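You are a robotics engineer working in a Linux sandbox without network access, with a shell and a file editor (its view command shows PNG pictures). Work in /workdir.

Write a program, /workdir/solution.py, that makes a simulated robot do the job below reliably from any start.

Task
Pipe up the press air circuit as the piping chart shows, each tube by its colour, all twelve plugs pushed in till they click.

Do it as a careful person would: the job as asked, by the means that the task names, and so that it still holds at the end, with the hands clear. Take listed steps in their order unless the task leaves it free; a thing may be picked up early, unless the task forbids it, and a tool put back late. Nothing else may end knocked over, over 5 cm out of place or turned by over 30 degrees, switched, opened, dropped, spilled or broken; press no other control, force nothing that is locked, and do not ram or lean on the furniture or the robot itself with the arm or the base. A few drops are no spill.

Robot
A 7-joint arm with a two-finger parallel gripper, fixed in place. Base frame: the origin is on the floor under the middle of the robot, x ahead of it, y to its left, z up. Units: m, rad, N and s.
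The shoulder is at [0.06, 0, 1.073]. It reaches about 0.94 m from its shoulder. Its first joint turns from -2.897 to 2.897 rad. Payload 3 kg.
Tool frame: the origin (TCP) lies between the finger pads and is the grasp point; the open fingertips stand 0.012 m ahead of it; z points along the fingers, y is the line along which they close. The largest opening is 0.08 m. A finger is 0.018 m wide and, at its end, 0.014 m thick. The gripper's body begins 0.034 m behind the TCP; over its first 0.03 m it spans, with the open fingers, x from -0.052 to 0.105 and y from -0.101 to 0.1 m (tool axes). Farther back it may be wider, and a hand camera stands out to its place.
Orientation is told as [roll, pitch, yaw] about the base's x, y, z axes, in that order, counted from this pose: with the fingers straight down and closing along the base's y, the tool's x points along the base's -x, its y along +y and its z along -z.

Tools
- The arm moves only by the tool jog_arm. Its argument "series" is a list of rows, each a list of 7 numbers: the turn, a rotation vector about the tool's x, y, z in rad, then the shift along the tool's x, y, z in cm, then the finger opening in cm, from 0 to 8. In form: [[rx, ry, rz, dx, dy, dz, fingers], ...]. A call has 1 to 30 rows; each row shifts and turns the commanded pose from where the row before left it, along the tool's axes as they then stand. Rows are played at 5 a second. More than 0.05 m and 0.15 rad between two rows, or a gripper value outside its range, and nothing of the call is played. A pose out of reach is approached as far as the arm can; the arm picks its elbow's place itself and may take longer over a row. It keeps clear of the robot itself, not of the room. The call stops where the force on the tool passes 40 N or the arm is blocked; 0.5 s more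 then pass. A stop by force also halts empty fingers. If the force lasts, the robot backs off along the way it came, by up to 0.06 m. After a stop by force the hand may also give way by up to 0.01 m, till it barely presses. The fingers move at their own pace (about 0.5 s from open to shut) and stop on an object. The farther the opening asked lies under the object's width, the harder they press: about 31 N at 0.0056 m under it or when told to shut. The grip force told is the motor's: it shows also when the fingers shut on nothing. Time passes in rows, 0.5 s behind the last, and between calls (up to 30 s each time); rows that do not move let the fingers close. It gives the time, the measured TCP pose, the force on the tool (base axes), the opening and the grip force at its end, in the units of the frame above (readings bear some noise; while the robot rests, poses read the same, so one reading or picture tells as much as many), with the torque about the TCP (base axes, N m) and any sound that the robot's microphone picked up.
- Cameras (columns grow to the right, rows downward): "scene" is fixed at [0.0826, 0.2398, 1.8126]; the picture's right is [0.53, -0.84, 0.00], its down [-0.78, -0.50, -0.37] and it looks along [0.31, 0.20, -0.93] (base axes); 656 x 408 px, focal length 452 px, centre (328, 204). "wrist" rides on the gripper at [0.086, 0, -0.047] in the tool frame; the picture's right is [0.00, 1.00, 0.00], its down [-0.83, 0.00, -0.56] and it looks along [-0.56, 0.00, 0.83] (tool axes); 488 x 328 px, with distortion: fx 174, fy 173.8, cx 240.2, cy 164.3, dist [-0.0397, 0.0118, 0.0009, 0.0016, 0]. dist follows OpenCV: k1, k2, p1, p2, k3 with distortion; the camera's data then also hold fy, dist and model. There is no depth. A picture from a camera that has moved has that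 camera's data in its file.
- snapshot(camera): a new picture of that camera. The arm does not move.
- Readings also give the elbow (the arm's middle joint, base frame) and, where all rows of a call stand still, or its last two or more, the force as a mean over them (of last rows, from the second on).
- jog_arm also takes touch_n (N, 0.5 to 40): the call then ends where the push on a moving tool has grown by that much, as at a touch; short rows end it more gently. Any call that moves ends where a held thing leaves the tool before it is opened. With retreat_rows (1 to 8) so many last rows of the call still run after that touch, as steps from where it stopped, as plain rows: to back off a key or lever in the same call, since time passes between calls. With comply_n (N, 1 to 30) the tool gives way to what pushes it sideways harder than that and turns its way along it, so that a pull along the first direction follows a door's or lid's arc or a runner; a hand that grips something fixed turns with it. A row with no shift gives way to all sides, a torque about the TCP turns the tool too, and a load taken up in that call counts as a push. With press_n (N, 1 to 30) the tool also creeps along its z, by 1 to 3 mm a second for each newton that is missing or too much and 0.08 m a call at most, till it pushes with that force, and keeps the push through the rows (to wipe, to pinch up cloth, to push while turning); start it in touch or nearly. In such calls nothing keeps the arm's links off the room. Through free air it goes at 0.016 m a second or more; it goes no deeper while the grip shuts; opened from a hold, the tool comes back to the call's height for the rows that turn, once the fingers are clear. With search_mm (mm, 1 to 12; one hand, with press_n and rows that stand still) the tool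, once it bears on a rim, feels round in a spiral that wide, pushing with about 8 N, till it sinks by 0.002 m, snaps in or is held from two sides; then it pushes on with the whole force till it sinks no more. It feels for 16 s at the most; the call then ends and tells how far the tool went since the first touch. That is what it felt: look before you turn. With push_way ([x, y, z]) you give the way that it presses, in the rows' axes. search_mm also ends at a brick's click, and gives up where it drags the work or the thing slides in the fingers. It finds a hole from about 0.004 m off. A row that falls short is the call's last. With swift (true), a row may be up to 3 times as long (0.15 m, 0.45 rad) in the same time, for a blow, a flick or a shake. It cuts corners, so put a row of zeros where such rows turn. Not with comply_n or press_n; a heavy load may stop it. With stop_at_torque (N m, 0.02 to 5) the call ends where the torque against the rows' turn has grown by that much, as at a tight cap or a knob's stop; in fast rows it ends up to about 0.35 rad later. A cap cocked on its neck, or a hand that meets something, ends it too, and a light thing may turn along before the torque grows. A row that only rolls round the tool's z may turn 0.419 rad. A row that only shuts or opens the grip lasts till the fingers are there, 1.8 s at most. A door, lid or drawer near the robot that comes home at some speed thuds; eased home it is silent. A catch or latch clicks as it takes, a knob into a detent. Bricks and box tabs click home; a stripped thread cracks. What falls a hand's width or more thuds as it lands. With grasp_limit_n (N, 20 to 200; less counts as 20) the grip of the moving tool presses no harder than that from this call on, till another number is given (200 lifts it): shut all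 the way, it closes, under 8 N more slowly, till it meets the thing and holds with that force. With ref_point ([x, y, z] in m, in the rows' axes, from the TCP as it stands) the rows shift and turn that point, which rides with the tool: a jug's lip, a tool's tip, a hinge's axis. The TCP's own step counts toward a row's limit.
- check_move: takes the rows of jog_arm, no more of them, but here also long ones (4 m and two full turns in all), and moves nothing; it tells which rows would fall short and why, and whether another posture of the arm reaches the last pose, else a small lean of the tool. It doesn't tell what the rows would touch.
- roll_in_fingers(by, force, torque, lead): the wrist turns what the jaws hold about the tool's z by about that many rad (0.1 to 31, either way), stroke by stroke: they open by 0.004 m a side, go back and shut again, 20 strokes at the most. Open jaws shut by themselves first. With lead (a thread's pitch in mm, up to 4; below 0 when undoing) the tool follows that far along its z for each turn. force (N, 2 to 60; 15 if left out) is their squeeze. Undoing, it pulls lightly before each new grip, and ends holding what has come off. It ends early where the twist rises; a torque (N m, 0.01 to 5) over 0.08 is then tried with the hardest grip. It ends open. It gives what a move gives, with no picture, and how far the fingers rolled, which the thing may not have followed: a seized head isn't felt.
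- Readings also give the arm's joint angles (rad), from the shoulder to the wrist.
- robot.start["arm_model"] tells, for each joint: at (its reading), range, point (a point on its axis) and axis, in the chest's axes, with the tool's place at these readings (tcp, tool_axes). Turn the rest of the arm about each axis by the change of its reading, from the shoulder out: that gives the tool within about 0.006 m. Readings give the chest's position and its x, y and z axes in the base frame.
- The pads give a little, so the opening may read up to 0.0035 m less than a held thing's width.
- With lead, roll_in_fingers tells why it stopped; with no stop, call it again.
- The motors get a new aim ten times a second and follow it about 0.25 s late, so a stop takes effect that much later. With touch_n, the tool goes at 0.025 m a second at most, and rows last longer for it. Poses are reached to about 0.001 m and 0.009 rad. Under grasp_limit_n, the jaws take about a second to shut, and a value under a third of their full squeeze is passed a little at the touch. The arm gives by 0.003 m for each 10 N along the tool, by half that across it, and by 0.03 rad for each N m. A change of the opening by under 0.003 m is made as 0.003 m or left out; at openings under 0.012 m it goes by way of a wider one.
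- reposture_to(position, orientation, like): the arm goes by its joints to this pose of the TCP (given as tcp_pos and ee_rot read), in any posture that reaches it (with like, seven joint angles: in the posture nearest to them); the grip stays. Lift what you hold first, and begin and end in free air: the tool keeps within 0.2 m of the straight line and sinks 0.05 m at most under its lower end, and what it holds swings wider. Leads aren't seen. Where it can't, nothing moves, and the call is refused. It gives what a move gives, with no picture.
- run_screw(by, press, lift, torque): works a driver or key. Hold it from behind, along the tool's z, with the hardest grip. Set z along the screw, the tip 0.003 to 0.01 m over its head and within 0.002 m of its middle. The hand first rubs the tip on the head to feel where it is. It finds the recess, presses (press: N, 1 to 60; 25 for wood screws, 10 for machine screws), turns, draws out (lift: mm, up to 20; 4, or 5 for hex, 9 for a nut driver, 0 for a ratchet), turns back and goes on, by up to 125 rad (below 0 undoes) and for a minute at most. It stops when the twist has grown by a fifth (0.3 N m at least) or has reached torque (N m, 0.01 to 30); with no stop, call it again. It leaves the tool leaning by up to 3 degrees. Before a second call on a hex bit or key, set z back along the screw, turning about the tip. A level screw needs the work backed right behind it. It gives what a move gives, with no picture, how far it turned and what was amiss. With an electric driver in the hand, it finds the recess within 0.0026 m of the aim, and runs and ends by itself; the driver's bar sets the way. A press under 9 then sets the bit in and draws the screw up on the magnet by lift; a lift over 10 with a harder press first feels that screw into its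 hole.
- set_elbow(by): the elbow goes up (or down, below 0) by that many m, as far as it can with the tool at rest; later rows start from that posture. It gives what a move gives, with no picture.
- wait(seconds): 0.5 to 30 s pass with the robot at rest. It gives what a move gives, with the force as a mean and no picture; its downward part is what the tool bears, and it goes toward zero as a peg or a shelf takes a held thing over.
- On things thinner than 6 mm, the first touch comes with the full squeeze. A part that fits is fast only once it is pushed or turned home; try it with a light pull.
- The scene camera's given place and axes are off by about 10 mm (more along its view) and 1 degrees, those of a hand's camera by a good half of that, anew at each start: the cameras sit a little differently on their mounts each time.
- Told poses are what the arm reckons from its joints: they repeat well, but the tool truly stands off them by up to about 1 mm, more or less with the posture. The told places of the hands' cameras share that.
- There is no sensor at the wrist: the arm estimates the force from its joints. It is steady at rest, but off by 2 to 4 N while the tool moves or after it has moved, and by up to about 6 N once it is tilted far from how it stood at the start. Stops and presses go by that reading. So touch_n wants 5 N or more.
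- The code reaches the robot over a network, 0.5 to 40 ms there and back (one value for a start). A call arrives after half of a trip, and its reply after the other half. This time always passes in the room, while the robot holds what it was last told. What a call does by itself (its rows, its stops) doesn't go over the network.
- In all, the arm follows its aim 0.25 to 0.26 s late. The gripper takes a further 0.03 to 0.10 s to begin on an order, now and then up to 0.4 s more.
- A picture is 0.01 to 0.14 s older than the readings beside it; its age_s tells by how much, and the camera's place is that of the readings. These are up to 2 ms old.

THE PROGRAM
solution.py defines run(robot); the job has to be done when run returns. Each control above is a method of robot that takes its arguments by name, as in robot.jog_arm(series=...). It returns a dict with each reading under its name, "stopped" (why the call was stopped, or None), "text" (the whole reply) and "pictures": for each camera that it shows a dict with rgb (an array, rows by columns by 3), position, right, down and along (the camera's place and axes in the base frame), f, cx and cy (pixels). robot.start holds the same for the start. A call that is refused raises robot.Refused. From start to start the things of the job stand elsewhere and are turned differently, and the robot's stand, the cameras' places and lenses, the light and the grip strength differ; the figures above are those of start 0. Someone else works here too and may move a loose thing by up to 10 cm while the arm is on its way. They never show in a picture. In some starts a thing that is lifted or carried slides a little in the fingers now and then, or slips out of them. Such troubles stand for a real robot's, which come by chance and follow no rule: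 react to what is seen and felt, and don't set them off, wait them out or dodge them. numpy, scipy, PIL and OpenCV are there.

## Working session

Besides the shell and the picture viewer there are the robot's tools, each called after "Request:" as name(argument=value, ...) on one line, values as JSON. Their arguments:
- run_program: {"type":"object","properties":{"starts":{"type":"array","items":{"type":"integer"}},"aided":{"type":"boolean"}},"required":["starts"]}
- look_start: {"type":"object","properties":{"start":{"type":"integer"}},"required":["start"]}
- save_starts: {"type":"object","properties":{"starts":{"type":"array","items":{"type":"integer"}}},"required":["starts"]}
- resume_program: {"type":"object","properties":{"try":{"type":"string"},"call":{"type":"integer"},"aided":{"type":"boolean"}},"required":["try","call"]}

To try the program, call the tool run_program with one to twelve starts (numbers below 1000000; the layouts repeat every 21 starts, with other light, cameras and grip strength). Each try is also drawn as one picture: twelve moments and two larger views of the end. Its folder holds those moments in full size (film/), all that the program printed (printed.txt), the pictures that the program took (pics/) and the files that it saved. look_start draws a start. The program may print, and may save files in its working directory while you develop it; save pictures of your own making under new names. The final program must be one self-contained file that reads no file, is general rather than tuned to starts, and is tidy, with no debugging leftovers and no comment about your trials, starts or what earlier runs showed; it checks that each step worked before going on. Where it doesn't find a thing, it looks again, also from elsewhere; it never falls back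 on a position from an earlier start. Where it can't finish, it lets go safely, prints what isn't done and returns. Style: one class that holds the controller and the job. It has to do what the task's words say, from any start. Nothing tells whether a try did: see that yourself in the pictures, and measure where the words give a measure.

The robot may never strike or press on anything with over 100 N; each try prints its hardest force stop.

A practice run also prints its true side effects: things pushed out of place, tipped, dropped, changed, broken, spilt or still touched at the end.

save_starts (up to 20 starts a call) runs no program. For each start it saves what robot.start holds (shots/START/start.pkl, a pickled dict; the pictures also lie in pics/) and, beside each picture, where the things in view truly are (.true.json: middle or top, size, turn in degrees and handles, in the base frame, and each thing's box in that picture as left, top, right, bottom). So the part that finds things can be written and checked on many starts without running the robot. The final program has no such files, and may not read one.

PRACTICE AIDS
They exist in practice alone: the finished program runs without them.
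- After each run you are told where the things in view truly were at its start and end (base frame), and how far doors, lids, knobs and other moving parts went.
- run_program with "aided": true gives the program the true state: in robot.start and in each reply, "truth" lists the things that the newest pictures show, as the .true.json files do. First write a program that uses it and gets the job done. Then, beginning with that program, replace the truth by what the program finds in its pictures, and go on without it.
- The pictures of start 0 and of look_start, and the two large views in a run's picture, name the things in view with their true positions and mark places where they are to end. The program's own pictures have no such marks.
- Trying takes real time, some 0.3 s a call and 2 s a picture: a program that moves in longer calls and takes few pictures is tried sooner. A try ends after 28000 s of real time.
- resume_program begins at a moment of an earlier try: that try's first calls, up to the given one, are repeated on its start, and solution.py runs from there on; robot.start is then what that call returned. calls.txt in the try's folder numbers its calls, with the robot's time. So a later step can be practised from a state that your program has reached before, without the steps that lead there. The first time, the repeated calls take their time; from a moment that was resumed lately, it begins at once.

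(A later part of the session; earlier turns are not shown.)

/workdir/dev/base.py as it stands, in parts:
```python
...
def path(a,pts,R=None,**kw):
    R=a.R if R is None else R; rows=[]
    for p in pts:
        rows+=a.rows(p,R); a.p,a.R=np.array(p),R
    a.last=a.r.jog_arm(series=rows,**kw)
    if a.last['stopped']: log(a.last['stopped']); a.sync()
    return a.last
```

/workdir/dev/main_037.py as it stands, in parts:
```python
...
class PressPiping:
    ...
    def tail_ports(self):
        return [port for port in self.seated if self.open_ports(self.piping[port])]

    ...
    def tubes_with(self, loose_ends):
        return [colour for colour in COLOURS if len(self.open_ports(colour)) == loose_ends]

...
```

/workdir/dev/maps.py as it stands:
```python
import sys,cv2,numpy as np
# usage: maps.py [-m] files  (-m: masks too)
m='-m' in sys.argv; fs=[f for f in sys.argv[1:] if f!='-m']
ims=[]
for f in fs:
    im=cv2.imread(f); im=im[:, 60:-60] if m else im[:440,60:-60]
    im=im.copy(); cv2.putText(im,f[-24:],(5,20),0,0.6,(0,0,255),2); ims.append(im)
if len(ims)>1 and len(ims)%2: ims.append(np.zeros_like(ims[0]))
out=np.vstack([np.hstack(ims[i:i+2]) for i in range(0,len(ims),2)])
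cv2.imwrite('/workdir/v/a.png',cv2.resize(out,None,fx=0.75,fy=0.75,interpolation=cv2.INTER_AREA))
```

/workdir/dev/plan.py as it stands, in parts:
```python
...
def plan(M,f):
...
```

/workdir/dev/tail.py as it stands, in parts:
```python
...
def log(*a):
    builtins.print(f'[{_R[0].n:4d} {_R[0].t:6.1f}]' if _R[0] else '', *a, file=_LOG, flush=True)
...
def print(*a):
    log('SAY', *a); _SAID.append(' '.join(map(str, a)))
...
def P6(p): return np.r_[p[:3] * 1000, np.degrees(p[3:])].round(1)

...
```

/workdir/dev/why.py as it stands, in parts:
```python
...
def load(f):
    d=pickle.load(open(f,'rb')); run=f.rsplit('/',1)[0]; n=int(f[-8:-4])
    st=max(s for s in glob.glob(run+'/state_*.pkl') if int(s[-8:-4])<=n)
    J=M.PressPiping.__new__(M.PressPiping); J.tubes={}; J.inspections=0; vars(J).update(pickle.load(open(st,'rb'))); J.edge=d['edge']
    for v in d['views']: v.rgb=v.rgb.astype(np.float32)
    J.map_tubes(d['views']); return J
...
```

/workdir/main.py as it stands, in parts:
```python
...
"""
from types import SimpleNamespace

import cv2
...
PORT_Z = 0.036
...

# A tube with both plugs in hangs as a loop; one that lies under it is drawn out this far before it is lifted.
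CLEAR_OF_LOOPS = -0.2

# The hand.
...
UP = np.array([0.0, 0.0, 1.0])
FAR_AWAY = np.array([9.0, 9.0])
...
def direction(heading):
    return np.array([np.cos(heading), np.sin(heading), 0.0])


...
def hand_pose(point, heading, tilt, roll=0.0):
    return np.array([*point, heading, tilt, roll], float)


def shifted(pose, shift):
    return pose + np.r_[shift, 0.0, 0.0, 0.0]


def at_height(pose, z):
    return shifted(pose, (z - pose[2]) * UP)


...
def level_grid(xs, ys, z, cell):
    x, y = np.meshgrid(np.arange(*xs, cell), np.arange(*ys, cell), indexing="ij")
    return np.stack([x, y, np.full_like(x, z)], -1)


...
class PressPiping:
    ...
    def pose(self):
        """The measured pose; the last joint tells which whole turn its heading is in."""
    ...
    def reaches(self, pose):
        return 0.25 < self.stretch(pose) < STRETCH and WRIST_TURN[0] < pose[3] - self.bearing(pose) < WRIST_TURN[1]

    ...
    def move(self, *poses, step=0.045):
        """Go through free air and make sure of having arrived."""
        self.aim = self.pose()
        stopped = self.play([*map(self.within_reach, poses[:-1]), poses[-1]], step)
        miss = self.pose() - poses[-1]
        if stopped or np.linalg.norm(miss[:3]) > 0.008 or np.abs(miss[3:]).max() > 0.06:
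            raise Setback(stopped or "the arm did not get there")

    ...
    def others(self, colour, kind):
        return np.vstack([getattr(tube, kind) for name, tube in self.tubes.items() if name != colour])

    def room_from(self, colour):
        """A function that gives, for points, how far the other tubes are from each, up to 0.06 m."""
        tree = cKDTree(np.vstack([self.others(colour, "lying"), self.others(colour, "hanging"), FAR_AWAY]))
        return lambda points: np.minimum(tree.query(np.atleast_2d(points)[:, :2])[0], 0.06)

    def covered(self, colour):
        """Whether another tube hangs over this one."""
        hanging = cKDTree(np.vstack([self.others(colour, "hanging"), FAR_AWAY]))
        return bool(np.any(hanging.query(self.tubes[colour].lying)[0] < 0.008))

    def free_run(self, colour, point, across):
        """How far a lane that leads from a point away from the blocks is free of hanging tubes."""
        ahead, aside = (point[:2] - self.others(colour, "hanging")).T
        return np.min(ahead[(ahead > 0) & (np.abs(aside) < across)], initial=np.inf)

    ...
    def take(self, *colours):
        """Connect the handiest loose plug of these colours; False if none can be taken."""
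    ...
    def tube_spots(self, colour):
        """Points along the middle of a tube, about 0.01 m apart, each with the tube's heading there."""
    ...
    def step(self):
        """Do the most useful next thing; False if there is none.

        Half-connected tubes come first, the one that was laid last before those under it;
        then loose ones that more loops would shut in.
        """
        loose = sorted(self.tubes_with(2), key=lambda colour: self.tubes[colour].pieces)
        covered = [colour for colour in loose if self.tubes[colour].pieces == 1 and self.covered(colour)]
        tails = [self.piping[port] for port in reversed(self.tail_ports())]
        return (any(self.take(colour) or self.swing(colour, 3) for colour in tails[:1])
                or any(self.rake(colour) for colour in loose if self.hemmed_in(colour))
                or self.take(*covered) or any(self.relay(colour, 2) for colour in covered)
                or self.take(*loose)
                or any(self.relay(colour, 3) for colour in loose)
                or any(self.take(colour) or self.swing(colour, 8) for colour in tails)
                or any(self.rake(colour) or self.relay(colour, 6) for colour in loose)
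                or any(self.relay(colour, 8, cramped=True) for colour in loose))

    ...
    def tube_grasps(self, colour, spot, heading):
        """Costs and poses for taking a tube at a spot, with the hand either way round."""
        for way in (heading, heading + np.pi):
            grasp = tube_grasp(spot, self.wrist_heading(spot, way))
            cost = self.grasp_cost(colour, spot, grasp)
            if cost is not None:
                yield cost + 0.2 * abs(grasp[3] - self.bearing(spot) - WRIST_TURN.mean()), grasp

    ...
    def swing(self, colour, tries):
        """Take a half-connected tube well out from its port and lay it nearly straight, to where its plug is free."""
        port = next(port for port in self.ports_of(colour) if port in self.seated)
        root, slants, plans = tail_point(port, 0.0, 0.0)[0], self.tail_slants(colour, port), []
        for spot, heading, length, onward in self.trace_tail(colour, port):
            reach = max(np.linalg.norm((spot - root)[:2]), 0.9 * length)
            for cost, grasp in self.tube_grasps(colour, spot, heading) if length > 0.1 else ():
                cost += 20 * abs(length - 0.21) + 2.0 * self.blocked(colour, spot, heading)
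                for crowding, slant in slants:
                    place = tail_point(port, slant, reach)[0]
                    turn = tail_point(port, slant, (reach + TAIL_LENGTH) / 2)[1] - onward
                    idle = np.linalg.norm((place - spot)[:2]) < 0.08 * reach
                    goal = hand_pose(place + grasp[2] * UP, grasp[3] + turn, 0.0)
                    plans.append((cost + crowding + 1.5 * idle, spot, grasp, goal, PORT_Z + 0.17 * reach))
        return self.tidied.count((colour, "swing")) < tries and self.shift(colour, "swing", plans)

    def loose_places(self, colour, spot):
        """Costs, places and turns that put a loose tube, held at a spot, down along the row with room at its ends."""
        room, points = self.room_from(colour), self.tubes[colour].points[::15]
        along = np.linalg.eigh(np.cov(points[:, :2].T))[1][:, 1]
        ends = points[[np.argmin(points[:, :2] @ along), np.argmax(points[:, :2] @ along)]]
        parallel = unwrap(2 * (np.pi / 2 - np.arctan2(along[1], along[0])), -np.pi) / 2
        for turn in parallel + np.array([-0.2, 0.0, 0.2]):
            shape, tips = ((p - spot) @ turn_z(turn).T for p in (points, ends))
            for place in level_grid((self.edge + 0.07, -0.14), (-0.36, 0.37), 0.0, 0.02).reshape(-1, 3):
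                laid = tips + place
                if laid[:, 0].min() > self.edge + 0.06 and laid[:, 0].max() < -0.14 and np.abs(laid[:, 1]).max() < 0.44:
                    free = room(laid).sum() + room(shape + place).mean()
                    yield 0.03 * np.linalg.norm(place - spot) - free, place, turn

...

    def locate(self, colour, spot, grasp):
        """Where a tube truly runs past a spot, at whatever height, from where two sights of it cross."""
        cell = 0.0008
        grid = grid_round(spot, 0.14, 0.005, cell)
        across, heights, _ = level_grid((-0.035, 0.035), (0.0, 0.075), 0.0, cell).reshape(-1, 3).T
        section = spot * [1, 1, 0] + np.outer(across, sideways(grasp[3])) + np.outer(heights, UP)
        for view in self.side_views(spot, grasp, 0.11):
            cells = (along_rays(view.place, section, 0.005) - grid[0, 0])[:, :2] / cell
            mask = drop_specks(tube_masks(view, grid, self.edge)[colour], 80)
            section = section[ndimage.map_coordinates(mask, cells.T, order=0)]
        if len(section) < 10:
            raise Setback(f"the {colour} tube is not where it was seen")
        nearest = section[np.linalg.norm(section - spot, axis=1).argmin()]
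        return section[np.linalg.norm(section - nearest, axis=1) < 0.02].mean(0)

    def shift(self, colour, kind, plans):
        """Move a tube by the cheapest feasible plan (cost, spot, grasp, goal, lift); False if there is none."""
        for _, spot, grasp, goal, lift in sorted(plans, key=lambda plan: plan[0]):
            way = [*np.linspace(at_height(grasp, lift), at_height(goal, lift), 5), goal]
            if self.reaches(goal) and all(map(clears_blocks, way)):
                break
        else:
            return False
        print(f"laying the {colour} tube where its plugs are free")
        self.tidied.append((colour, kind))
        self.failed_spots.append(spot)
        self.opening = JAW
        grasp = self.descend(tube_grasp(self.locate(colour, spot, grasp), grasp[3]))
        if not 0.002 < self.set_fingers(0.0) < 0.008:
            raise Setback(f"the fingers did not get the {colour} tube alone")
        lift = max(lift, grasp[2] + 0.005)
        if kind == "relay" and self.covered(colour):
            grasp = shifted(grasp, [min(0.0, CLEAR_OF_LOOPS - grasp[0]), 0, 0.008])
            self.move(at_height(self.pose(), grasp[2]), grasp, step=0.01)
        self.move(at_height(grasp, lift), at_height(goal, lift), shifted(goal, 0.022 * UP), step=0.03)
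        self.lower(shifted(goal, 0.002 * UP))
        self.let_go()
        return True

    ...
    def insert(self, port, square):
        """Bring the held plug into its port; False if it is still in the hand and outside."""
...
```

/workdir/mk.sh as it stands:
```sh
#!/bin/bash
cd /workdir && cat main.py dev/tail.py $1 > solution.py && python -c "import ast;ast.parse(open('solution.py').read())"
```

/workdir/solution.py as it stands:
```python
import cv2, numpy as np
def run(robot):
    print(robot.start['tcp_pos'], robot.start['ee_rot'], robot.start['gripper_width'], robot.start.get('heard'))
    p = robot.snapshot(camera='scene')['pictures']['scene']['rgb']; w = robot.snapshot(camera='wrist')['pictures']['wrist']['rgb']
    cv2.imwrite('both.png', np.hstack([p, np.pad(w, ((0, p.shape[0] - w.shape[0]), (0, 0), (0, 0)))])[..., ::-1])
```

```bash
cd /workdir && python - <<'E'
s=open('main.py').read()
def rep(a,b):
    global s
    assert s.count(a)==1,a
    s=s.replace(a,b)
rep('''# A tube with both plugs in hangs as a loop; one that lies under it is drawn out this far before it is lifted.
CLEAR_OF_LOOPS = -0.2
''','''# From the middle of a loose tube to the tip of a plug, and how far a lifted half of it hangs down.
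HALF_TUBE = 0.17
HALF_DROOP = 0.125
''')
rep('''    def covered(self, colour):
        """Whether another tube hangs over this one."""
        hanging = cKDTree(np.vstack([self.others(colour, "hanging"), FAR_AWAY]))
        return bool(np.any(hanging.query(self.tubes[colour].lying)[0] < 0.008))
''','''    def at_risk(self, colour):
        """Whether a loose tube might fall off the table, or be shut in by the tubes that hang over it."""
        tube, hanging = self.tubes[colour], cKDTree(np.vstack([self.others(colour, "hanging"), FAR_AWAY]))
        covered = hanging.query(tube.lying)[0] < 0.008
        return tube.pieces == 1 and bool(np.any(covered | (tube.lying[:, 0] < self.edge + 0.008)))
''')
rep('''        Half-connected tubes come first, the one that was laid last before those under it;
        then loose ones that more loops would shut in.
''','''        Half-connected tubes come first, the one that was laid last before those under it; then loose ones at risk.
''')
rep('''        covered = [colour for colour in loose if self.tubes[colour].pieces == 1 and self.covered(colour)]
''','''        urgent = [colour for colour in loose if self.at_risk(colour)]
''')
rep('''self.take(*covered) or any(self.relay(colour, 2) for colour in covered)''','''self.take(*urgent) or any(self.relay(colour, 2) for colour in urgent)''')
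rep('''                    plans.append((cost + crowding + 1.5 * idle, spot, grasp, goal, PORT_Z + 0.17 * reach))
''','''                    way = [at_height(goal, PORT_Z + 0.17 * reach)]
                    plans.append((cost + crowding + 1.5 * idle, spot, grasp, way, goal))
''')
a=s.index('    def loose_places('); b=s.index('    def locate(')
s=s[:a]+'''    def loose_places(self, colour):
        """Costs and places for the middle of a loose tube that is laid along the row, well in from the table's edge."""
        room, line = self.room_from(colour), np.outer(np.linspace(-0.9, 0.9, 15), [0.0, HALF_TUBE, 0.0])
        for middle in level_grid((self.edge + 0.1, -0.16), (-0.28, 0.29), 0.0, 0.02).reshape(-1, 3):
            free = room(middle + line)
            yield -5 * (free[0] + free[-1] + free.mean()), middle

    def loose_holds(self, colour, cramped):
        """Costs, spots and grasps on a loose tube, none inside a loop, each with how far ahead its middle lies."""
        points = self.tubes[colour].points
        for spot, heading in self.tube_spots(colour):
            blocked, rest = self.blocked(colour, spot, heading), points.mean(0) - spot
            if (cramped or not blocked) and np.isinf(self.free_run(colour, spot, 0.011)):
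                for cost, grasp in self.tube_grasps(colour, spot, heading):
                    awry = np.copysign(np.linalg.norm(rest), rest @ direction(grasp[3]))
                    yield cost + 20 * abs(awry) + 2.0 * blocked, spot, grasp, awry

    def relay(self, colour, tries, cramped=False):
        """Take a loose tube near its middle and lay it where its plugs are free.

        It is carried hanging clear of the loops; its longer end comes down first and is paid out, so as not to fold.
        """
        places, plans = list(self.loose_places(colour)), []
        for cost, spot, grasp, awry in sorted(self.loose_holds(colour, cramped), key=lambda hold: hold[0])[:6]:
            for (crowding, middle), heading in product(places, (-np.pi / 2, np.pi / 2)):
                landing = at_height(hand_pose(middle, heading, 0.0), HALF_DROOP + abs(awry) + 0.01)
                goal = at_height(shifted(landing, -awry * direction(heading)), grasp[2])
                way = [shifted(landing, 0.06 * UP), landing, landing, at_height(goal, HALF_DROOP)]
                effort = 0.15 * np.linalg.norm((goal - grasp)[:4])
                plans.append((cost + crowding + effort, spot, grasp, way, goal))
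        return self.tidied.count((colour, "relay")) < tries and self.shift(colour, "relay", plans)

'''+s[b:]
rep('''plan (cost, spot, grasp, goal, lift); False if there is none."""
        for _, spot, grasp, goal, lift in sorted(plans, key=lambda plan: plan[0]):
            way = [*np.linspace(at_height(grasp, lift), at_height(goal, lift), 5), goal]
            if self.reaches(goal) and all(map(clears_blocks, way)):
                break
''','''plan (cost, spot, grasp, way, goal); False if there is none."""
        for _, spot, grasp, way, goal in sorted(plans, key=lambda plan: plan[0]):
            crossing = np.linspace(at_height(grasp, way[0][2]), way[0], 5)
            if self.reaches(goal) and all(map(clears_blocks, [*crossing, goal])):
                break
''')
rep('''        lift = max(lift, grasp[2] + 0.005)
        if kind == "relay" and self.covered(colour):
            grasp = shifted(grasp, [min(0.0, CLEAR_OF_LOOPS - grasp[0]), 0, 0.008])
            self.move(at_height(self.pose(), grasp[2]), grasp, step=0.01)
        self.move(at_height(grasp, lift), at_height(goal, lift), shifted(goal, 0.022 * UP), step=0.03)
''','''        lift = max(way[0][2], grasp[2] + 0.005)
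        self.move(at_height(grasp, lift), at_height(way[0], lift), *way[1:], shifted(goal, 0.022 * UP), step=0.03)
''')
rep('''from types import SimpleNamespace
''','''from itertools import product
from types import SimpleNamespace
''')
open('main.py','w').write(s)
E
awk 'length>120' main.py; grep -n "covered\|CLEAR_OF" main.py; cat dev/plan.py; cat dev/why.py
```

```text
759:        covered = hanging.query(tube.lying)[0] < 0.008
760:        return tube.pieces == 1 and bool(np.any(covered | (tube.lying[:, 0] < self.edge + 0.008)))
import sys,glob,importlib.util,numpy as np,pickle,builtins
from multiprocessing import Pool
def mod(p,n):
    sp=importlib.util.spec_from_file_location(n,p); m=importlib.util.module_from_spec(sp); sp.loader.exec_module(m); m.print=lambda *a:None; return m
A,B=mod('/workdir/dev/main_034.py','a'),mod('/workdir/main.py','b')
class Stop(Exception): pass
def plan(M,f):
    d=pickle.load(open(f,'rb')); run=f.rsplit('/',1)[0]; n=int(f[-8:-4])
    st=max(s for s in glob.glob(run+'/state_*.pkl') if int(s[-8:-4])<=n)
    J=M.PressPiping.__new__(M.PressPiping); J.tubes={}; vars(J).update(pickle.load(open(st,'rb'))); J.edge=d['edge']
    for v in d['views']: v.rgb=v.rgb.astype(np.float32)
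    J.map_tubes(d['views'])
    def connect(c,p): raise Stop(f'take {c} {(p.front[:2]*1000).round()}')
    def halt(*a): raise Stop(f'{J.tidied[-1][1]} {J.tidied[-1][0]} {(J.failed_spots[-1][:2]*1000).round()}')
    J.connect=connect; J.travel=halt; J.locate=halt
    try: J.step(); return 'none'
    except Stop as e: return str(e)
def job(f): return f,plan(A,f),plan(B,f)
if __name__=='__main__':
    fs=sorted(f for p in sys.argv[1:] for f in glob.glob(f'/workdir/runs/{p}_*/survey_*.pkl'))
    R=Pool(6).map(job,fs); print(len(R))
    for f,a,b in R:
        if a!=b: print(f[14:-4].replace('/survey',''),'|',a,'|',b)
import sys,pickle,glob,numpy as np
sys.path.insert(0,'/workdir'); import main as M
from types import SimpleNamespace as NS
def load(f):
    d=pickle.load(open(f,'rb')); run=f.rsplit('/',1)[0]; n=int(f[-8:-4])
    st=max(s for s in glob.glob(run+'/state_*.pkl') if int(s[-8:-4])<=n)
    J=M.PressPiping.__new__(M.PressPiping); J.tubes={}; J.inspections=0; vars(J).update(pickle.load(open(st,'rb'))); J.edge=d['edge']
    for v in d['views']: v.rgb=v.rgb.astype(np.float32)
    J.map_tubes(d['views']); return J
if __name__=='__main__':
  for f in sys.argv[1:]:
    J=load(f); print(f)
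    for c in J.tubes_with(2):
        for p in J.tubes[c].plugs:
            g=J.plug_grasp(c,p); print(' ',c,(p.front[:2]*1000).round(),round(np.degrees(p.heading)),'reach',J.reaches(g),'clear',M.clears_blocks(g),'cost',J.grasp_cost(c,M.grip_point(p),g),'blocked',J.blocked(c,M.grip_point(p),g[3]),'start',round(J.starting_cost(c),2),'askew',round(np.degrees(g[3]-p.heading)))
```

```bash
cd /workdir && sed -i 's#dev/main_034.py#dev/main_037.py#; s/Pool(6)/Pool(2)/' dev/plan.py && OMP_NUM_THREADS=1 OPENBLAS_NUM_THREADS=1 timeout 560 python dev/plan.py 029 036 038
cat > dev/e5.py <<'E'
import random
_Dev5 = Dev
class Stress(_Dev5):
    forced = 0; force = False
    def loose_holds(s, colour, cramped):
        holds = list(super().loose_holds(colour, cramped))
        if not s.force: return holds
        want = s.rng.choice([0.0, 0.03, 0.05, 0.08, 0.11]) * s.rng.choice([-1, 1])
        return [(c - 20 * abs(a) + 20 * abs(abs(a) - abs(want)) + 0.2 * (a * want < 0), sp, g, a) for c, sp, g, a in holds]
    def loose_places(s, colour):
        y = s.rng.uniform(-0.28, 0.28) if s.force else None
        for c, m in super().loose_places(colour): yield c + (2 * abs(m[1] - y) if s.force else 0), m
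    def shift(s, colour, kind, plans):
        if kind == 'relay' and plans:
            ok = [p for p in sorted(plans, key=lambda p: p[0])[:400] if s.reaches(p[4])][:1]
            for p in ok: log('PLAN', colour, 'middle', P6(p[3][1]), 'goal', P6(p[4]))
        return super().shift(colour, kind, plans)
    def step(s):
        if not hasattr(s, 'rng'): s.rng = random.Random(int(s.origin[0] * 1e6))
        if len(s.seated) >= 4 and not s.tail_ports():
            if s.forced >= 9: raise SystemExit
            s.forced += 1; s.force = True; s.failed_spots.clear()
            loose = s.tubes_with(2); s.rng.shuffle(loose)
            try:
                if any(s.relay(c, 99) for c in sorted(loose, key=lambda c: (s.tubes[c].pieces, not s.at_risk(c)))): return True
            finally: s.force = False
        return super().step()
    def run(s):
        try: super().run()
        except SystemExit: pass
Dev = Stress
E
./mk.sh dev/e5.py
```

```text
254
029_start48_0249 | relay blue [-115.  128.] | take black [ -86. -313.]
029_start50_0042 | take white [-159. -289.] | take green [-189. -292.]
036_start48_0360 | take green [-269.   60.] | take black [-322. -132.]
038_start791992_0267 | take white [-159. -447.] | take red [-218.  -97.]
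038_start791992_0351 | take yellow [-157.  512.] | take red [-317.  212.]
038_start791992_0417 | take green [-299. -320.] | take red [-317.  212.]
```

```bash
cd /workdir && tail -5 solution.py && grep -c HALF_DROOP solution.py && ls runs | tail -3
```

```text
        return super().step()
    def run(s):
        try: super().run()
        except SystemExit: pass
Dev = Stress
3
039_start791992
040_start791992
041_start791992
```

Request:
run_program(starts=[791992,8,47,50,15,6])

```text
start 791992: the program ran to its end; ended at 603 s after 362 calls; force stops 0; side effects: none; picture: runs/042_start791992/film.png
truly, at the start (base frame, m): yellow air tube middle [0.216, 0.65, 0.744]; yellow plug middle [0.113, 0.763, 0.747], turned -139.0 degrees; yellow plug middle [0.32, 0.537, 0.747], turned 43.0 degrees; blue air tube middle [0.301, 0.525, 0.744]; blue plug middle [0.202, 0.643, 0.747], turned 40.0 degrees; blue plug middle [0.399, 0.407, 0.747], turned -141.0 degrees; red air tube middle [0.423, 0.596, 0.744]; red plug middle [0.325, 0.715, 0.747], turned -141.0 degrees; red plug middle [0.521, 0.479, 0.747], turned 40.0 degrees; green air tube middle [0.484, 0.203, 0.744]; green plug middle [0.378, 0.314, 0.747], turned 44.0 degrees; green plug middle [0.589, 0.091, 0.747], turned -138.0 degrees; black air tube middle [0.696, 0.196, 0.744]; black plug middle [0.561, 0.269, 0.747], turned 62.0 degrees; black plug middle [0.831, 0.122, 0.747], turned -119.0 degrees; white air tube middle [0.605, 0.409, 0.744]
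truly, at the end (base frame, m): yellow air tube middle [0.216, 0.65, 0.744]; yellow plug middle [0.113, 0.763, 0.747], turned 43.0 degrees; yellow plug middle [0.321, 0.537, 0.747], turned 43.0 degrees; blue air tube middle [0.283, 0.505, 0.746]; blue plug middle [0.171, 0.609, 0.748], turned -131.0 degrees; blue plug middle [0.4, 0.405, 0.747], turned 49.0 degrees; red air tube middle [0.547, 0.24, 0.746]; red plug middle [0.438, 0.349, 0.748], turned -133.0 degrees; red plug middle [0.66, 0.136, 0.747], turned 47.0 degrees; green air tube middle [0.496, 0.379, 0.745]; green plug middle [0.387, 0.487, 0.748], turned 25.0 degrees; green plug middle [0.601, 0.267, 0.748], turned -120.0 degrees; black air tube middle [0.665, 0.311, 0.769]; black plug middle [0.694, 0.396, 0.776], turned -49.0 degrees; black plug middle [0.757, 0.333, 0.776], turned -77.0 degrees; white air tube middle [0.56, 0.413, 0.773]
seated 4 calls 362 t 603 cpu 25 drawing the red tube away from the blocks|laying the white tube where its plugs are free|laying the white tube where its plugs are free|laying the red tube where its plugs are free|laying the red tube where its plugs are free|laying the blue tube where its plugs are free|laying the blue tube where its plugs are free|laying the blue tube where its plugs are free|laying the green tube where its plugs are free|laying the green tube where its plugs are free|laying the blue tube where its plugs are free|laying the green tube where its plugs are free

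start 8: the program ran to its end; ended at 576 s after 351 calls; force stops 0; side effects: none; picture: runs/042_start8/film.png
truly, at the start (base frame, m): yellow air tube middle [0.159, 0.706, 0.748]; yellow plug middle [0.008, 0.733, 0.747], turned 79.0 degrees; yellow plug middle [0.31, 0.683, 0.748], turned -72.0 degrees; blue air tube middle [0.116, 0.746, 0.745]; blue plug middle [-0.024, 0.81, 0.747], turned -115.0 degrees; blue plug middle [0.256, 0.684, 0.747], turned 65.0 degrees; red air tube middle [0.219, 0.602, 0.745]; red plug middle [0.133, 0.728, 0.75], turned 29.0 degrees; red plug middle [0.307, 0.475, 0.747], turned -144.0 degrees; green air tube middle [0.362, 0.316, 0.748]; green plug middle [0.219, 0.372, 0.747], turned -105.0 degrees; green plug middle [0.504, 0.258, 0.747], turned 61.0 degrees; black air tube middle [0.359, 0.327, 0.744]; black plug middle [0.283, 0.461, 0.747], turned 30.0 degrees; black plug middle [0.439, 0.196, 0.747], turned -148.0 degrees; white air tube middle [0.489, 0.459, 0.744]
truly, at the end (base frame, m): yellow air tube middle [0.137, 0.577, 0.745]; yellow plug middle [0.016, 0.672, 0.748], turned -74.0 degrees; yellow plug middle [0.26, 0.485, 0.748], turned 2.0 degrees; blue air tube middle [0.115, 0.745, 0.744]; blue plug middle [-0.025, 0.809, 0.747], turned 66.0 degrees; blue plug middle [0.254, 0.68, 0.747], turned -115.0 degrees; red air tube middle [0.405, 0.31, 0.746]; red plug middle [0.286, 0.407, 0.747], turned -127.0 degrees; red plug middle [0.525, 0.214, 0.747], turned 50.0 degrees; green air tube middle [0.545, 0.376, 0.776]; green plug middle [0.657, 0.362, 0.776], turned 137.0 degrees; green plug middle [0.527, 0.492, 0.776], turned 137.0 degrees; black air tube middle [0.321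, 0.48, 0.745]; black plug middle [0.212, 0.589, 0.748], turned -49.0 degrees; black plug middle [0.426, 0.368, 0.748], turned -47.0 degrees; white air tube middle [0.413, 0.491, 0.769]
seated 4 calls 351 t 576 cpu 24 drawing the white tube away from the blocks|laying the green tube where its plugs are free|laying the red tube where its plugs are free|laying the black tube where its plugs are free|laying the yellow tube where its plugs are free|laying the red tube where its plugs are free|laying the yellow tube where its plugs are free|laying the red tube where its plugs are free|laying the red tube where its plugs are free|laying the yellow tube where its plugs are free|laying the red tube where its plugs are free

start 47: the program ran to its end; ended at 579 s after 341 calls; force stops 0; side effects: none; picture: runs/042_start47/film.png
truly, at the start (base frame, m): yellow air tube middle [0.172, 0.465, 0.744]; yellow plug middle [0.101, 0.601, 0.747], turned -154.0 degrees; yellow plug middle [0.243, 0.329, 0.747], turned 28.0 degrees; blue air tube middle [0.404, 0.375, 0.745]; blue plug middle [0.262, 0.434, 0.747], turned -113.0 degrees; blue plug middle [0.546, 0.316, 0.747], turned 51.0 degrees; red air tube middle [0.317, 0.581, 0.744]; red plug middle [0.2, 0.679, 0.747], turned -131.0 degrees; red plug middle [0.435, 0.482, 0.747], turned 50.0 degrees; green air tube middle [0.661, 0.097, 0.744]; green plug middle [0.55, 0.204, 0.747], turned 138.0 degrees; green plug middle [0.761, -0.019, 0.747], turned -174.0 degrees; black air tube middle [0.57, 0.271, 0.744]; black plug middle [0.466, 0.384, 0.747], turned 77.0 degrees; black plug middle [0.672, 0.156, 0.747], turned -140.0 degrees; white air tube middle [0.512, 0.114, 0.744]
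truly, at the end (base frame, m): yellow air tube middle [0.509, 0.125, 0.747]; yellow plug middle [0.395, 0.228, 0.747], turned -128.0 degrees; yellow plug middle [0.617, 0.015, 0.747], turned 41.0 degrees; blue air tube middle [0.434, 0.4, 0.769]; blue plug middle [0.523, 0.425, 0.776], turned 133.0 degrees; blue plug middle [0.467, 0.481, 0.776], turned 136.0 degrees; red air tube middle [0.44, 0.229, 0.751]; red plug middle [0.32, 0.324, 0.747], turned 51.0 degrees; red plug middle [0.558, 0.132, 0.747], turned -128.0 degrees; green air tube middle [0.494, 0.19, 0.75]; green plug middle [0.36, 0.266, 0.747], turned 61.0 degrees; green plug middle [0.626, 0.111, 0.747], turned -121.0 degrees; black air tube middle [0.638, 0.197, 0.774]; black plug middle [0.659, 0.29, 0.776], turned 136.0 degrees; black plug middle [0.722, 0.226, 0.776], turned 128.0 degrees; white air tube middle [0.51, 0.11, 0.744]
seated 4 calls 341 t 580 cpu 24 drawing the red tube away from the blocks|drawing the black tube away from the blocks|laying the yellow tube where its plugs are free|laying the green tube where its plugs are free|laying the green tube where its plugs are free|laying the yellow tube where its plugs are free|laying the red tube where its plugs are free|laying the yellow tube where its plugs are free|laying the yellow tube where its plugs are free|laying the green tube where its plugs are free|laying the red tube where its plugs are free

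start 50: the program ran to its end; ended at 611 s after 363 calls; force stops 0; side effects: none; picture: runs/042_start50/film.png
truly, at the start (base frame, m): yellow air tube middle [0.159, 0.706, 0.748]; yellow plug middle [0.008, 0.733, 0.747], turned 79.0 degrees; yellow plug middle [0.31, 0.683, 0.748], turned -72.0 degrees; blue air tube middle [0.116, 0.746, 0.745]; blue plug middle [-0.024, 0.81, 0.747], turned -115.0 degrees; blue plug middle [0.256, 0.684, 0.747], turned 65.0 degrees; red air tube middle [0.219, 0.601, 0.745]; red plug middle [0.133, 0.728, 0.75], turned 29.0 degrees; red plug middle [0.307, 0.475, 0.747], turned -144.0 degrees; green air tube middle [0.362, 0.316, 0.748]; green plug middle [0.219, 0.372, 0.747], turned -105.0 degrees; green plug middle [0.504, 0.257, 0.747], turned 61.0 degrees; black air tube middle [0.359, 0.327, 0.744]; black plug middle [0.283, 0.461, 0.747], turned 30.0 degrees; black plug middle [0.439, 0.196, 0.747], turned -148.0 degrees; white air tube middle [0.489, 0.458, 0.744]
truly, at the end (base frame, m): yellow air tube middle [0.183, 0.52, 0.747]; yellow plug middle [0.066, 0.619, 0.747], turned -129.0 degrees; yellow plug middle [0.3, 0.42, 0.747], turned 47.0 degrees; blue air tube middle [0.284, 0.491, 0.746]; blue plug middle [0.178, 0.602, 0.747], turned -132.0 degrees; blue plug middle [0.386, 0.375, 0.747], turned 38.0 degrees; red air tube middle [0.109, 0.596, 0.746]; red plug middle [-0.005, 0.699, 0.748], turned -126.0 degrees; red plug middle [0.225, 0.495, 0.747], turned 49.0 degrees; green air tube middle [0.546, 0.376, 0.776]; green plug middle [0.658, 0.361, 0.776], turned 137.0 degrees; green plug middle [0.528, 0.492, 0.776], turned -40.0 degrees; black air tube middle [0.174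, 0.629, 0.745]; black plug middle [0.064, 0.736, 0.748], turned -128.0 degrees; black plug middle [0.289, 0.527, 0.747], turned 46.0 degrees; white air tube middle [0.413, 0.49, 0.767]
seated 4 calls 363 t 611 cpu 24 drawing the white tube away from the blocks|laying the green tube where its plugs are free|laying the red tube where its plugs are free|laying the yellow tube where its plugs are free|laying the blue tube where its plugs are free|laying the yellow tube where its plugs are free|laying the black tube where its plugs are free|laying the black tube where its plugs are free|laying the yellow tube where its plugs are free|laying the yellow tube where its plugs are free|laying the blue tube where its plugs are free

start 15: the program ran to its end; ended at 792 s after 557 calls; force stops 0; side effects: none; picture: runs/042_start15/film.png
truly, at the start (base frame, m): yellow air tube middle [0.175, 0.536, 0.744]; yellow plug middle [0.073, 0.65, 0.747], turned -139.0 degrees; yellow plug middle [0.277, 0.421, 0.747], turned 42.0 degrees; blue air tube middle [0.344, 0.578, 0.745]; blue plug middle [0.2, 0.633, 0.747], turned -110.0 degrees; blue plug middle [0.486, 0.52, 0.747], turned 54.0 degrees; red air tube middle [0.422, 0.57, 0.744]; red plug middle [0.336, 0.697, 0.747], turned -147.0 degrees; red plug middle [0.508, 0.442, 0.747], turned 35.0 degrees; green air tube middle [0.546, 0.171, 0.744]; green plug middle [0.447, 0.288, 0.747], turned 44.0 degrees; green plug middle [0.64, 0.049, 0.747], turned -146.0 degrees; black air tube middle [0.698, 0.286, 0.744]; black plug middle [0.607, 0.41, 0.747], turned 37.0 degrees; black plug middle [0.788, 0.163, 0.747], turned -145.0 degrees; white air tube middle [0.496, 0.285, 0.744]
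truly, at the end (base frame, m): yellow air tube middle [0.34, 0.639, 0.771]; yellow plug middle [0.443, 0.648, 0.776], turned 126.0 degrees; yellow plug middle [0.354, 0.735, 0.776], turned 136.0 degrees; blue air tube middle [0.434, 0.541, 0.767]; blue plug middle [0.523, 0.566, 0.776], turned 129.0 degrees; blue plug middle [0.468, 0.622, 0.775], turned 140.0 degrees; red air tube middle [0.308, 0.676, 0.768]; red plug middle [0.312, 0.778, 0.776], turned -43.0 degrees; red plug middle [0.417, 0.673, 0.776], turned -121.0 degrees; green air tube middle [0.647, 0.345, 0.77]; green plug middle [0.633, 0.456, 0.776], turned -39.0 degrees; green plug middle [0.763, 0.326, 0.776], turned -76.0 degrees; black air tube middle [0.63, 0.345, 0.769]; black plug middle [0.659, 0.431, 0.776], turned -47.0 degrees; black plug middle [0.722, 0.368, 0.776], turned -85.0 degrees; white air tube middle [0.52, 0.457, 0.769]
seated 12 calls 557 t 792 cpu 29 drawing the red tube away from the blocks|laying the black tube where its plugs are free|laying the black tube where its plugs are free|laying the black tube where its plugs are free|laying the blue tube where its plugs are free|all twelve plugs are home

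start 6: the program ran to its end; ended at 561 s after 340 calls; force stops 0; side effects: none; picture: runs/042_start6/film.png
truly, at the start (base frame, m): yellow air tube middle [0.071, 0.604, 0.744]; yellow plug middle [-0.011, 0.734, 0.747], turned -149.0 degrees; yellow plug middle [0.153, 0.474, 0.747], turned 33.0 degrees; blue air tube middle [0.269, 0.534, 0.744]; blue plug middle [0.144, 0.623, 0.747], turned 55.0 degrees; blue plug middle [0.394, 0.445, 0.747], turned -126.0 degrees; red air tube middle [0.171, 0.569, 0.744]; red plug middle [0.08, 0.692, 0.747], turned -144.0 degrees; red plug middle [0.263, 0.446, 0.747], turned 37.0 degrees; green air tube middle [0.308, 0.249, 0.744]; green plug middle [0.212, 0.368, 0.747], turned 42.0 degrees; green plug middle [0.404, 0.129, 0.747], turned -144.0 degrees; black air tube middle [0.423, 0.276, 0.748]; black plug middle [0.269, 0.272, 0.752], turned -82.0 degrees; black plug middle [0.576, 0.274, 0.747], turned 88.0 degrees; white air tube middle [0.408, 0.275, 0.745]
truly, at the end (base frame, m): yellow air tube middle [0.233, 0.604, 0.771]; yellow plug middle [0.336, 0.612, 0.776], turned -28.0 degrees; yellow plug middle [0.248, 0.701, 0.776], turned 144.0 degrees; blue air tube middle [0.244, 0.387, 0.744]; blue plug middle [0.138, 0.497, 0.747], turned 41.0 degrees; blue plug middle [0.359, 0.285, 0.747], turned -128.0 degrees; red air tube middle [0.202, 0.641, 0.769]; red plug middle [0.311, 0.638, 0.776], turned 51.0 degrees; red plug middle [0.205, 0.743, 0.776], turned 129.0 degrees; green air tube middle [0.152, 0.496, 0.745]; green plug middle [0.042, 0.603, 0.748], turned -99.0 degrees; green plug middle [0.265, 0.392, 0.748], turned 15.0 degrees; black air tube middle [0.121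, 0.598, 0.747]; black plug middle [0.009, 0.704, 0.747], turned 46.0 degrees; black plug middle [0.229, 0.489, 0.747], turned -134.0 degrees; white air tube middle [0.426, 0.289, 0.746]
seated 4 calls 340 t 561 cpu 23 laying the blue tube where its plugs are free|laying the blue tube where its plugs are free|laying the black tube where its plugs are free|laying the black tube where its plugs are free|laying the black tube where its plugs are free|laying the green tube where its plugs are free|laying the green tube where its plugs are free|laying the black tube where its plugs are free|laying the blue tube where its plugs are free|laying the black tube where its plugs are free
```

```bash
cd /workdir && cat > dev/land.py <<'E'
import glob,re,sys,numpy as np
sys.path.insert(0,'/workdir/dev'); from why import load
num=lambda s:[float(x) for x in re.findall(r'-?\d+\.?\d*',s)]
rows=[]
for f in sorted(sum([glob.glob(f'runs/{p}*/log.txt') for p in sys.argv[1:]],[])):
    L=open(f).read().split('\n'); plan=None
    for i,l in enumerate(L):
        if ' PLAN ' in l: plan=(l.split('PLAN')[1].split()[0],num(l.split('middle')[1])[:6],num(l.split('goal')[1]))
        if ' MAP ' in l and plan:
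            c,mid,goal=plan; plan=None; n=int(l[1:5])
            J=load(f[:-7]+f'survey_{n:04d}.pkl'); t=J.tubes[c]; p=t.lying*1000
            ax=np.linalg.eigh(np.cov(p.T))[1][:,1]; ang=np.degrees(np.arctan2(ax[1],ax[0]))%180
            others=min(J.tubes[k].lying[:,0].min() for k in J.tubes_with(2))*1000
            print(f[5:-8],n,c,'awry',round(mid[1]-goal[1]),'plan',round(mid[0]),round(mid[1]),'got',p.mean(0).round(),'ang',round(ang),'xmin',round(p[:,0].min()),'span',round(np.ptp(p@ax)),'plugs',len(t.plugs),'all',round(others))
            rows.append((ang-90,p[:,0].min()-mid[0]))
r=np.array(rows); print(len(r),r.mean(0),r.std(0),r.min(0),r.max(0))
E
python dev/land.py 042
```

```text
042_start47 201 yellow awry 76 plan -208 -140 got [-208. -141.] ang 90 xmin -222 span 345 plugs 2 all -303
042_start47 218 green awry 116 plan -168 -280 got [-179. -284.] ang 94 xmin -195 span 348 plugs 2 all -303
042_start47 236 green awry 47 plan -228 240 got [-230.  247.] ang 91 xmin -243 span 347 plugs 2 all -303
042_start47 253 yellow awry 110 plan -188 -120 got [-190. -118.] ang 89 xmin -202 span 346 plugs 2 all -303
042_start47 271 red awry -37 plan -168 20 got [-164.   19.] ang 96 xmin -188 span 346 plugs 2 all -303
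042_start47 289 yellow awry 51 plan -188 -60 got [-194.  -62.] ang 97 xmin -217 span 345 plugs 2 all -302
042_start47 306 yellow awry 110 plan -228 -180 got [-233. -184.] ang 90 xmin -246 span 346 plugs 2 all -302
042_start47 323 green awry 29 plan -188 -120 got [-199. -120.] ang 105 xmin -249 span 347 plugs 2 all -302
042_start47 341 red awry 4 plan -208 -60 got [-207.  -60.] ang 96 xmin -231 span 348 plugs 2 all -301
042_start50 223 red awry 100 plan -228 240 got [-226.  238.] ang 93 xmin -241 span 349 plugs 2 all -289
042_start50 240 yellow awry -33 plan -168 20 got [-170.    5.] ang 97 xmin -197 span 341 plugs 2 all -289
042_start50 257 blue awry -5 plan -187 -60 got [-177.  -54.] ang 99 xmin -210 span 348 plugs 2 all -289
042_start50 276 yellow awry -53 plan -207 -220 got [-198. -217.] ang 98 xmin -224 span 348 plugs 2 all -289
042_start50 293 black awry 8 plan -227 -140 got [-227. -152.] ang 99 xmin -260 span 348 plugs 2 all -260
042_start50 311 black awry -125 plan -167 200 got [-162.  212.] ang 92 xmin -173 span 349 plugs 2 all -244
042_start50 328 yellow awry -50 plan -228 -260 got [-223. -264.] ang 97 xmin -251 span 347 plugs 2 all -251
042_start50 346 yellow awry -56 plan -228 120 got [-230.  124.] ang 96 xmin -252 span 348 plugs 2 all -252
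042_start50 363 blue awry 75 plan -187 40 got [-182.   42.] ang 87 xmin -199 span 348 plugs 2 all -253
042_start6 116 blue awry -4 plan -188 -120 got [-186. -117.] ang 76 xmin -238 span 347 plugs 2 all -315
042_start6 200 blue awry -117 plan -207 100 got [-195.  100.] ang 94 xmin -209 span 348 plugs 2 all -315
042_start6 218 black awry 102 plan -167 160 got [-167.  161.] ang 88 xmin -178 span 348 plugs 2 all -303
042_start6 235 black awry 75 plan -167 -60 got [-167.  -62.] ang 91 xmin -175 span 349 plugs 2 all -303
042_start6 252 black awry 21 plan -167 -100 got [-168.  -98.] ang 96 xmin -193 span 349 plugs 2 all -303
042_start6 271 green awry -44 plan -227 200 got [-222.  199.] ang 93 xmin -236 span 348 plugs 2 all -274
042_start6 288 green awry -112 plan -227 180 got [-224.  184.] ang 91 xmin -235 span 347 plugs 2 all -274
042_start6 306 black awry 104 plan -167 -60 got [-169.  -57.] ang 90 xmin -177 span 349 plugs 2 all -280
042_start6 323 blue awry 106 plan -227 40 got [-231.   44.] ang 92 xmin -244 span 347 plugs 2 all -280
042_start6 340 black awry 4 plan -167 280 got [-171.  281.] ang 91 xmin -181 span 349 plugs 2 all -281
042_start791992 123 white awry -5 plan -207 -200 got [-144. -232.] ang 126 xmin -250 span 347 plugs 2 all -306
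042_start791992 225 red awry 81 plan -227 -180 got [-227. -188.] ang 90 xmin -241 span 347 plugs 2 all -306
042_start791992 242 red awry -48 plan -227 -180 got [-222. -180.] ang 91 xmin -231 span 347 plugs 2 all -306
042_start791992 259 blue awry 54 plan -227 220 got [-229.  218.] ang 93 xmin -246 span 348 plugs 2 all -306
042_start791992 276 blue awry 56 plan -186 -40 got [-186.  -40.] ang 90 xmin -196 span 348 plugs 2 all -306
042_start791992 293 blue awry -112 plan -227 220 got [-226.  219.] ang 91 xmin -237 span 346 plugs 2 all -306
042_start791992 310 green awry 45 plan -167 -120 got [-162. -119.] ang 88 xmin -173 span 346 plugs 2 all -237
042_start791992 328 green awry -4 plan -187 180 got [-186.  186.] ang 96 xmin -209 span 347 plugs 2 all -237
042_start791992 345 blue awry -51 plan -227 200 got [-221.  199.] ang 93 xmin -234 span 347 plugs 2 all -234
042_start791992 362 green awry 49 plan -167 -40 got [-161.  -41.] ang 89 xmin -172 span 347 plugs 2 all -234
042_start8 212 red awry -24 plan -227 240 got [-226.  236.] ang 99 xmin -259 span 348 plugs 2 all -287
042_start8 229 black awry 45 plan -167 0 got [-164.    3.] ang 89 xmin -174 span 345 plugs 2 all -259
042_start8 246 yellow awry -27 plan -186 200 got [-191.  173.] ang 91 xmin -202 span 348 plugs 2 all -259
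042_start8 266 red awry -112 plan -227 -200 got [-228. -207.] ang 90 xmin -237 span 348 plugs 2 all -237
042_start8 283 yellow awry 80 plan -227 180 got [-232.  179.] ang 91 xmin -246 span 347 plugs 2 all -246
042_start8 300 red awry 24 plan -227 -200 got [-224. -202.] ang 90 xmin -233 span 348 plugs 2 all -246
042_start8 317 red awry -45 plan -227 -200 got [-223. -198.] ang 92 xmin -236 span 348 plugs 2 all -246
042_start8 334 yellow awry -30 plan -227 200 got [-224.  202.] ang 97 xmin -250 span 348 plugs 2 all -250
042_start8 351 red awry -6 plan -227 -180 got [-224. -177.] ang 96 xmin -247 span 349 plugs 2 all -250
47 [  3.39467895 -17.83071066] [ 6.57026485 11.83437742] [-14.3015375 -61.3185209] [36.3928096 -2.       ]
```

```bash
cd /workdir && ls runs/042_start791992/map* | tr '\n' ' '; grep -E "^\[ *(9[0-9]|1[0-4][0-9]) " runs/042_start791992/log.txt | cut -c1-250 | head -40; python dev/maps.py $(ls runs/042_start791992/map* | sed -n 4,7p)
```

```text
runs/042_start791992/map_0031.png runs/042_start791992/map_0042.png runs/042_start791992/map_0075.png runs/042_start791992/map_0106.png runs/042_start791992/map_0123.png runs/042_start791992/map_0157.png runs/042_start791992/map_0176.png runs/042_start791992/map_0207.png runs/042_start791992/map_0225.png runs/042_start791992/map_0242.png runs/042_start791992/map_0259.png runs/042_start791992/map_0276.png runs/042_start791992/map_0293.png runs/042_start791992/map_0310.png runs/042_start791992/map_0328.png runs/042_start791992/map_0345.png runs/042_start791992/map_0362.png [  92  138.3]  tap [0.2  0.15] depth 6.85 [-0.19 -0.7 ] [-0.14 -0.34  0.16] [-11.3  -0.7   2.3] 0.0129
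[  97  141.9] HEARD snap
[  98  142.7]  PUSH True 33.2 (-8.7 -0.0 -1.1|14) (-8.6 -0.0 -0.9|15) (-6.8 -0.1 -1.1|15) (-5.9 0.1 -0.8|16) (-4.5 0.1 -0.7|16) (-4.5 0.1 -1.0|5)
[  98  142.7] INSERTED True True
[  98  142.7] SAY black plug clicked into tray valve B
[ 100  145.1] SURVEY [ 0.57  0.7  -0.02  1.7   0.21  0.43 -0.41]
[ 106  153.1] MAP -0.327 {'red': (1, [(-122, 0, 270, 1.28), (-48, 311, 66, 1.21)]), 'yellow': (1, [(-157, 513, 90, 1.33), (-174, 184, 264, 1.31)]), 'blue': (1, [(-210, 39, 264, 1.28), (-179, 360, 84, 1.27)]), 'green': (1, [(-287, 2, 84, 1.34), (-298,
[ 106  153.1] PLAN white middle [-207.  -200.   139.9  -90.     0.     0. ] goal [-207.  -195.1   12.8  -90.     0.     0. ]
[ 106  153.1] SAY laying the white tube where its plugs are free
[ 110  159.9] LOCATE white [-107.06  -57.49    5.  ] [-107.21  -57.6     4.86]
[ 112  164.0] LOWER [-107.2  -57.6   12.7  -55.1    0.     0. ] [ 0.2 -0.3  0.  -0.2 -0.  -0.2] [-1.3 -2.6  0.1] 
[ 113  165.3] WIDTH 0.0051
[ 115  172.6] LOWER [-207.  -195.1   14.8  -90.     0.     0. ] [ 0.1 -0.3  0.4 -0.  -0.1  0.2] [ 0.5 -1.2  2. ] 
[ 117  175.0] SURVEY [ 0.79  0.38 -0.35  2.19  0.24  0.6   1.05]
[ 123  184.3] MAP -0.327 {'red': (1, [(-121, 0, 270, 1.27), (-48, 311, 66, 1.21)]), 'yellow': (1, [(-157, 513, 90, 1.35), (-172, 184, 270, 1.28)]), 'blue': (1, [(-210, 39, 264, 1.27), (-179, 360, 84, 1.27)]), 'green': (1, [(-289, 3, 90, 1.37), (-300,
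[ 123  184.3] MEASURE white [-241.05  -99.29    7.  ] 126.0
[ 127  192.0] FIT [-243.19  -96.88    7.  ] [126.18   0.  ] 498 truth 
[ 129  197.1] LOWER [-232.5 -111.6   14.9  126.2   18.9    0. ] [ 0.4  0.7 -0.2  0.2 -0.1  0.1] [-0.9 -1.7  1.3] 
[ 130  198.4] HELD [-232.2 -111.    14.7  126.4   19.    -0.4] [-25.93   0.    17.06] 19.0 0.0129 32.3 Q [ 0.37  0.6   0.15  2.1   0.18  0.71 -2.64]
[ 130  198.4] LAY white -0.099 [ 0.45 33.  ]
[ 132  210.4] INSERT [-30.1 -99.   43.7   0.   19.    0. ] [-13.4  -0.7  -0.7  -0.2  -0.1  -0. ] [ 0.7 -1.6  0.4] 0.0129 Q [ 0.21  0.86  0.41  1.77 -0.73  0.31  0.33]
[ 135  213.9]  tap [3.  1.3] depth 0.25 [2.99 1.6 ] [-0.31 -0.29  0.  ] [-11.6  -0.3   2.1] 0.0129
[ 139  218.0]  tap [ 0.01 -1.05] depth 4.14 [-0.06 -1.3 ] [-0.31 -0.23  0.  ] [-7.5 -0.1  1.4] 0.0129
[ 146  224.4] HEARD snap
[ 147  225.1]  PUSH True 32.8 (-10.7 -0.1 -1.7|7) (-10.4 -0.1 -1.7|10) (-10.0 -0.1 -1.5|13) (-9.1 0.1 -1.4|17) (-8.9 0.1 -1.4|18) (-8.4 0.1 -1.3|21) (-5.7 -0.0 -1.4|18) (-5.7 -0.0 -1.7|4)
[ 147  225.1] INSERTED True True
[ 147  225.1] SAY white plug clicked into tray valve P
```

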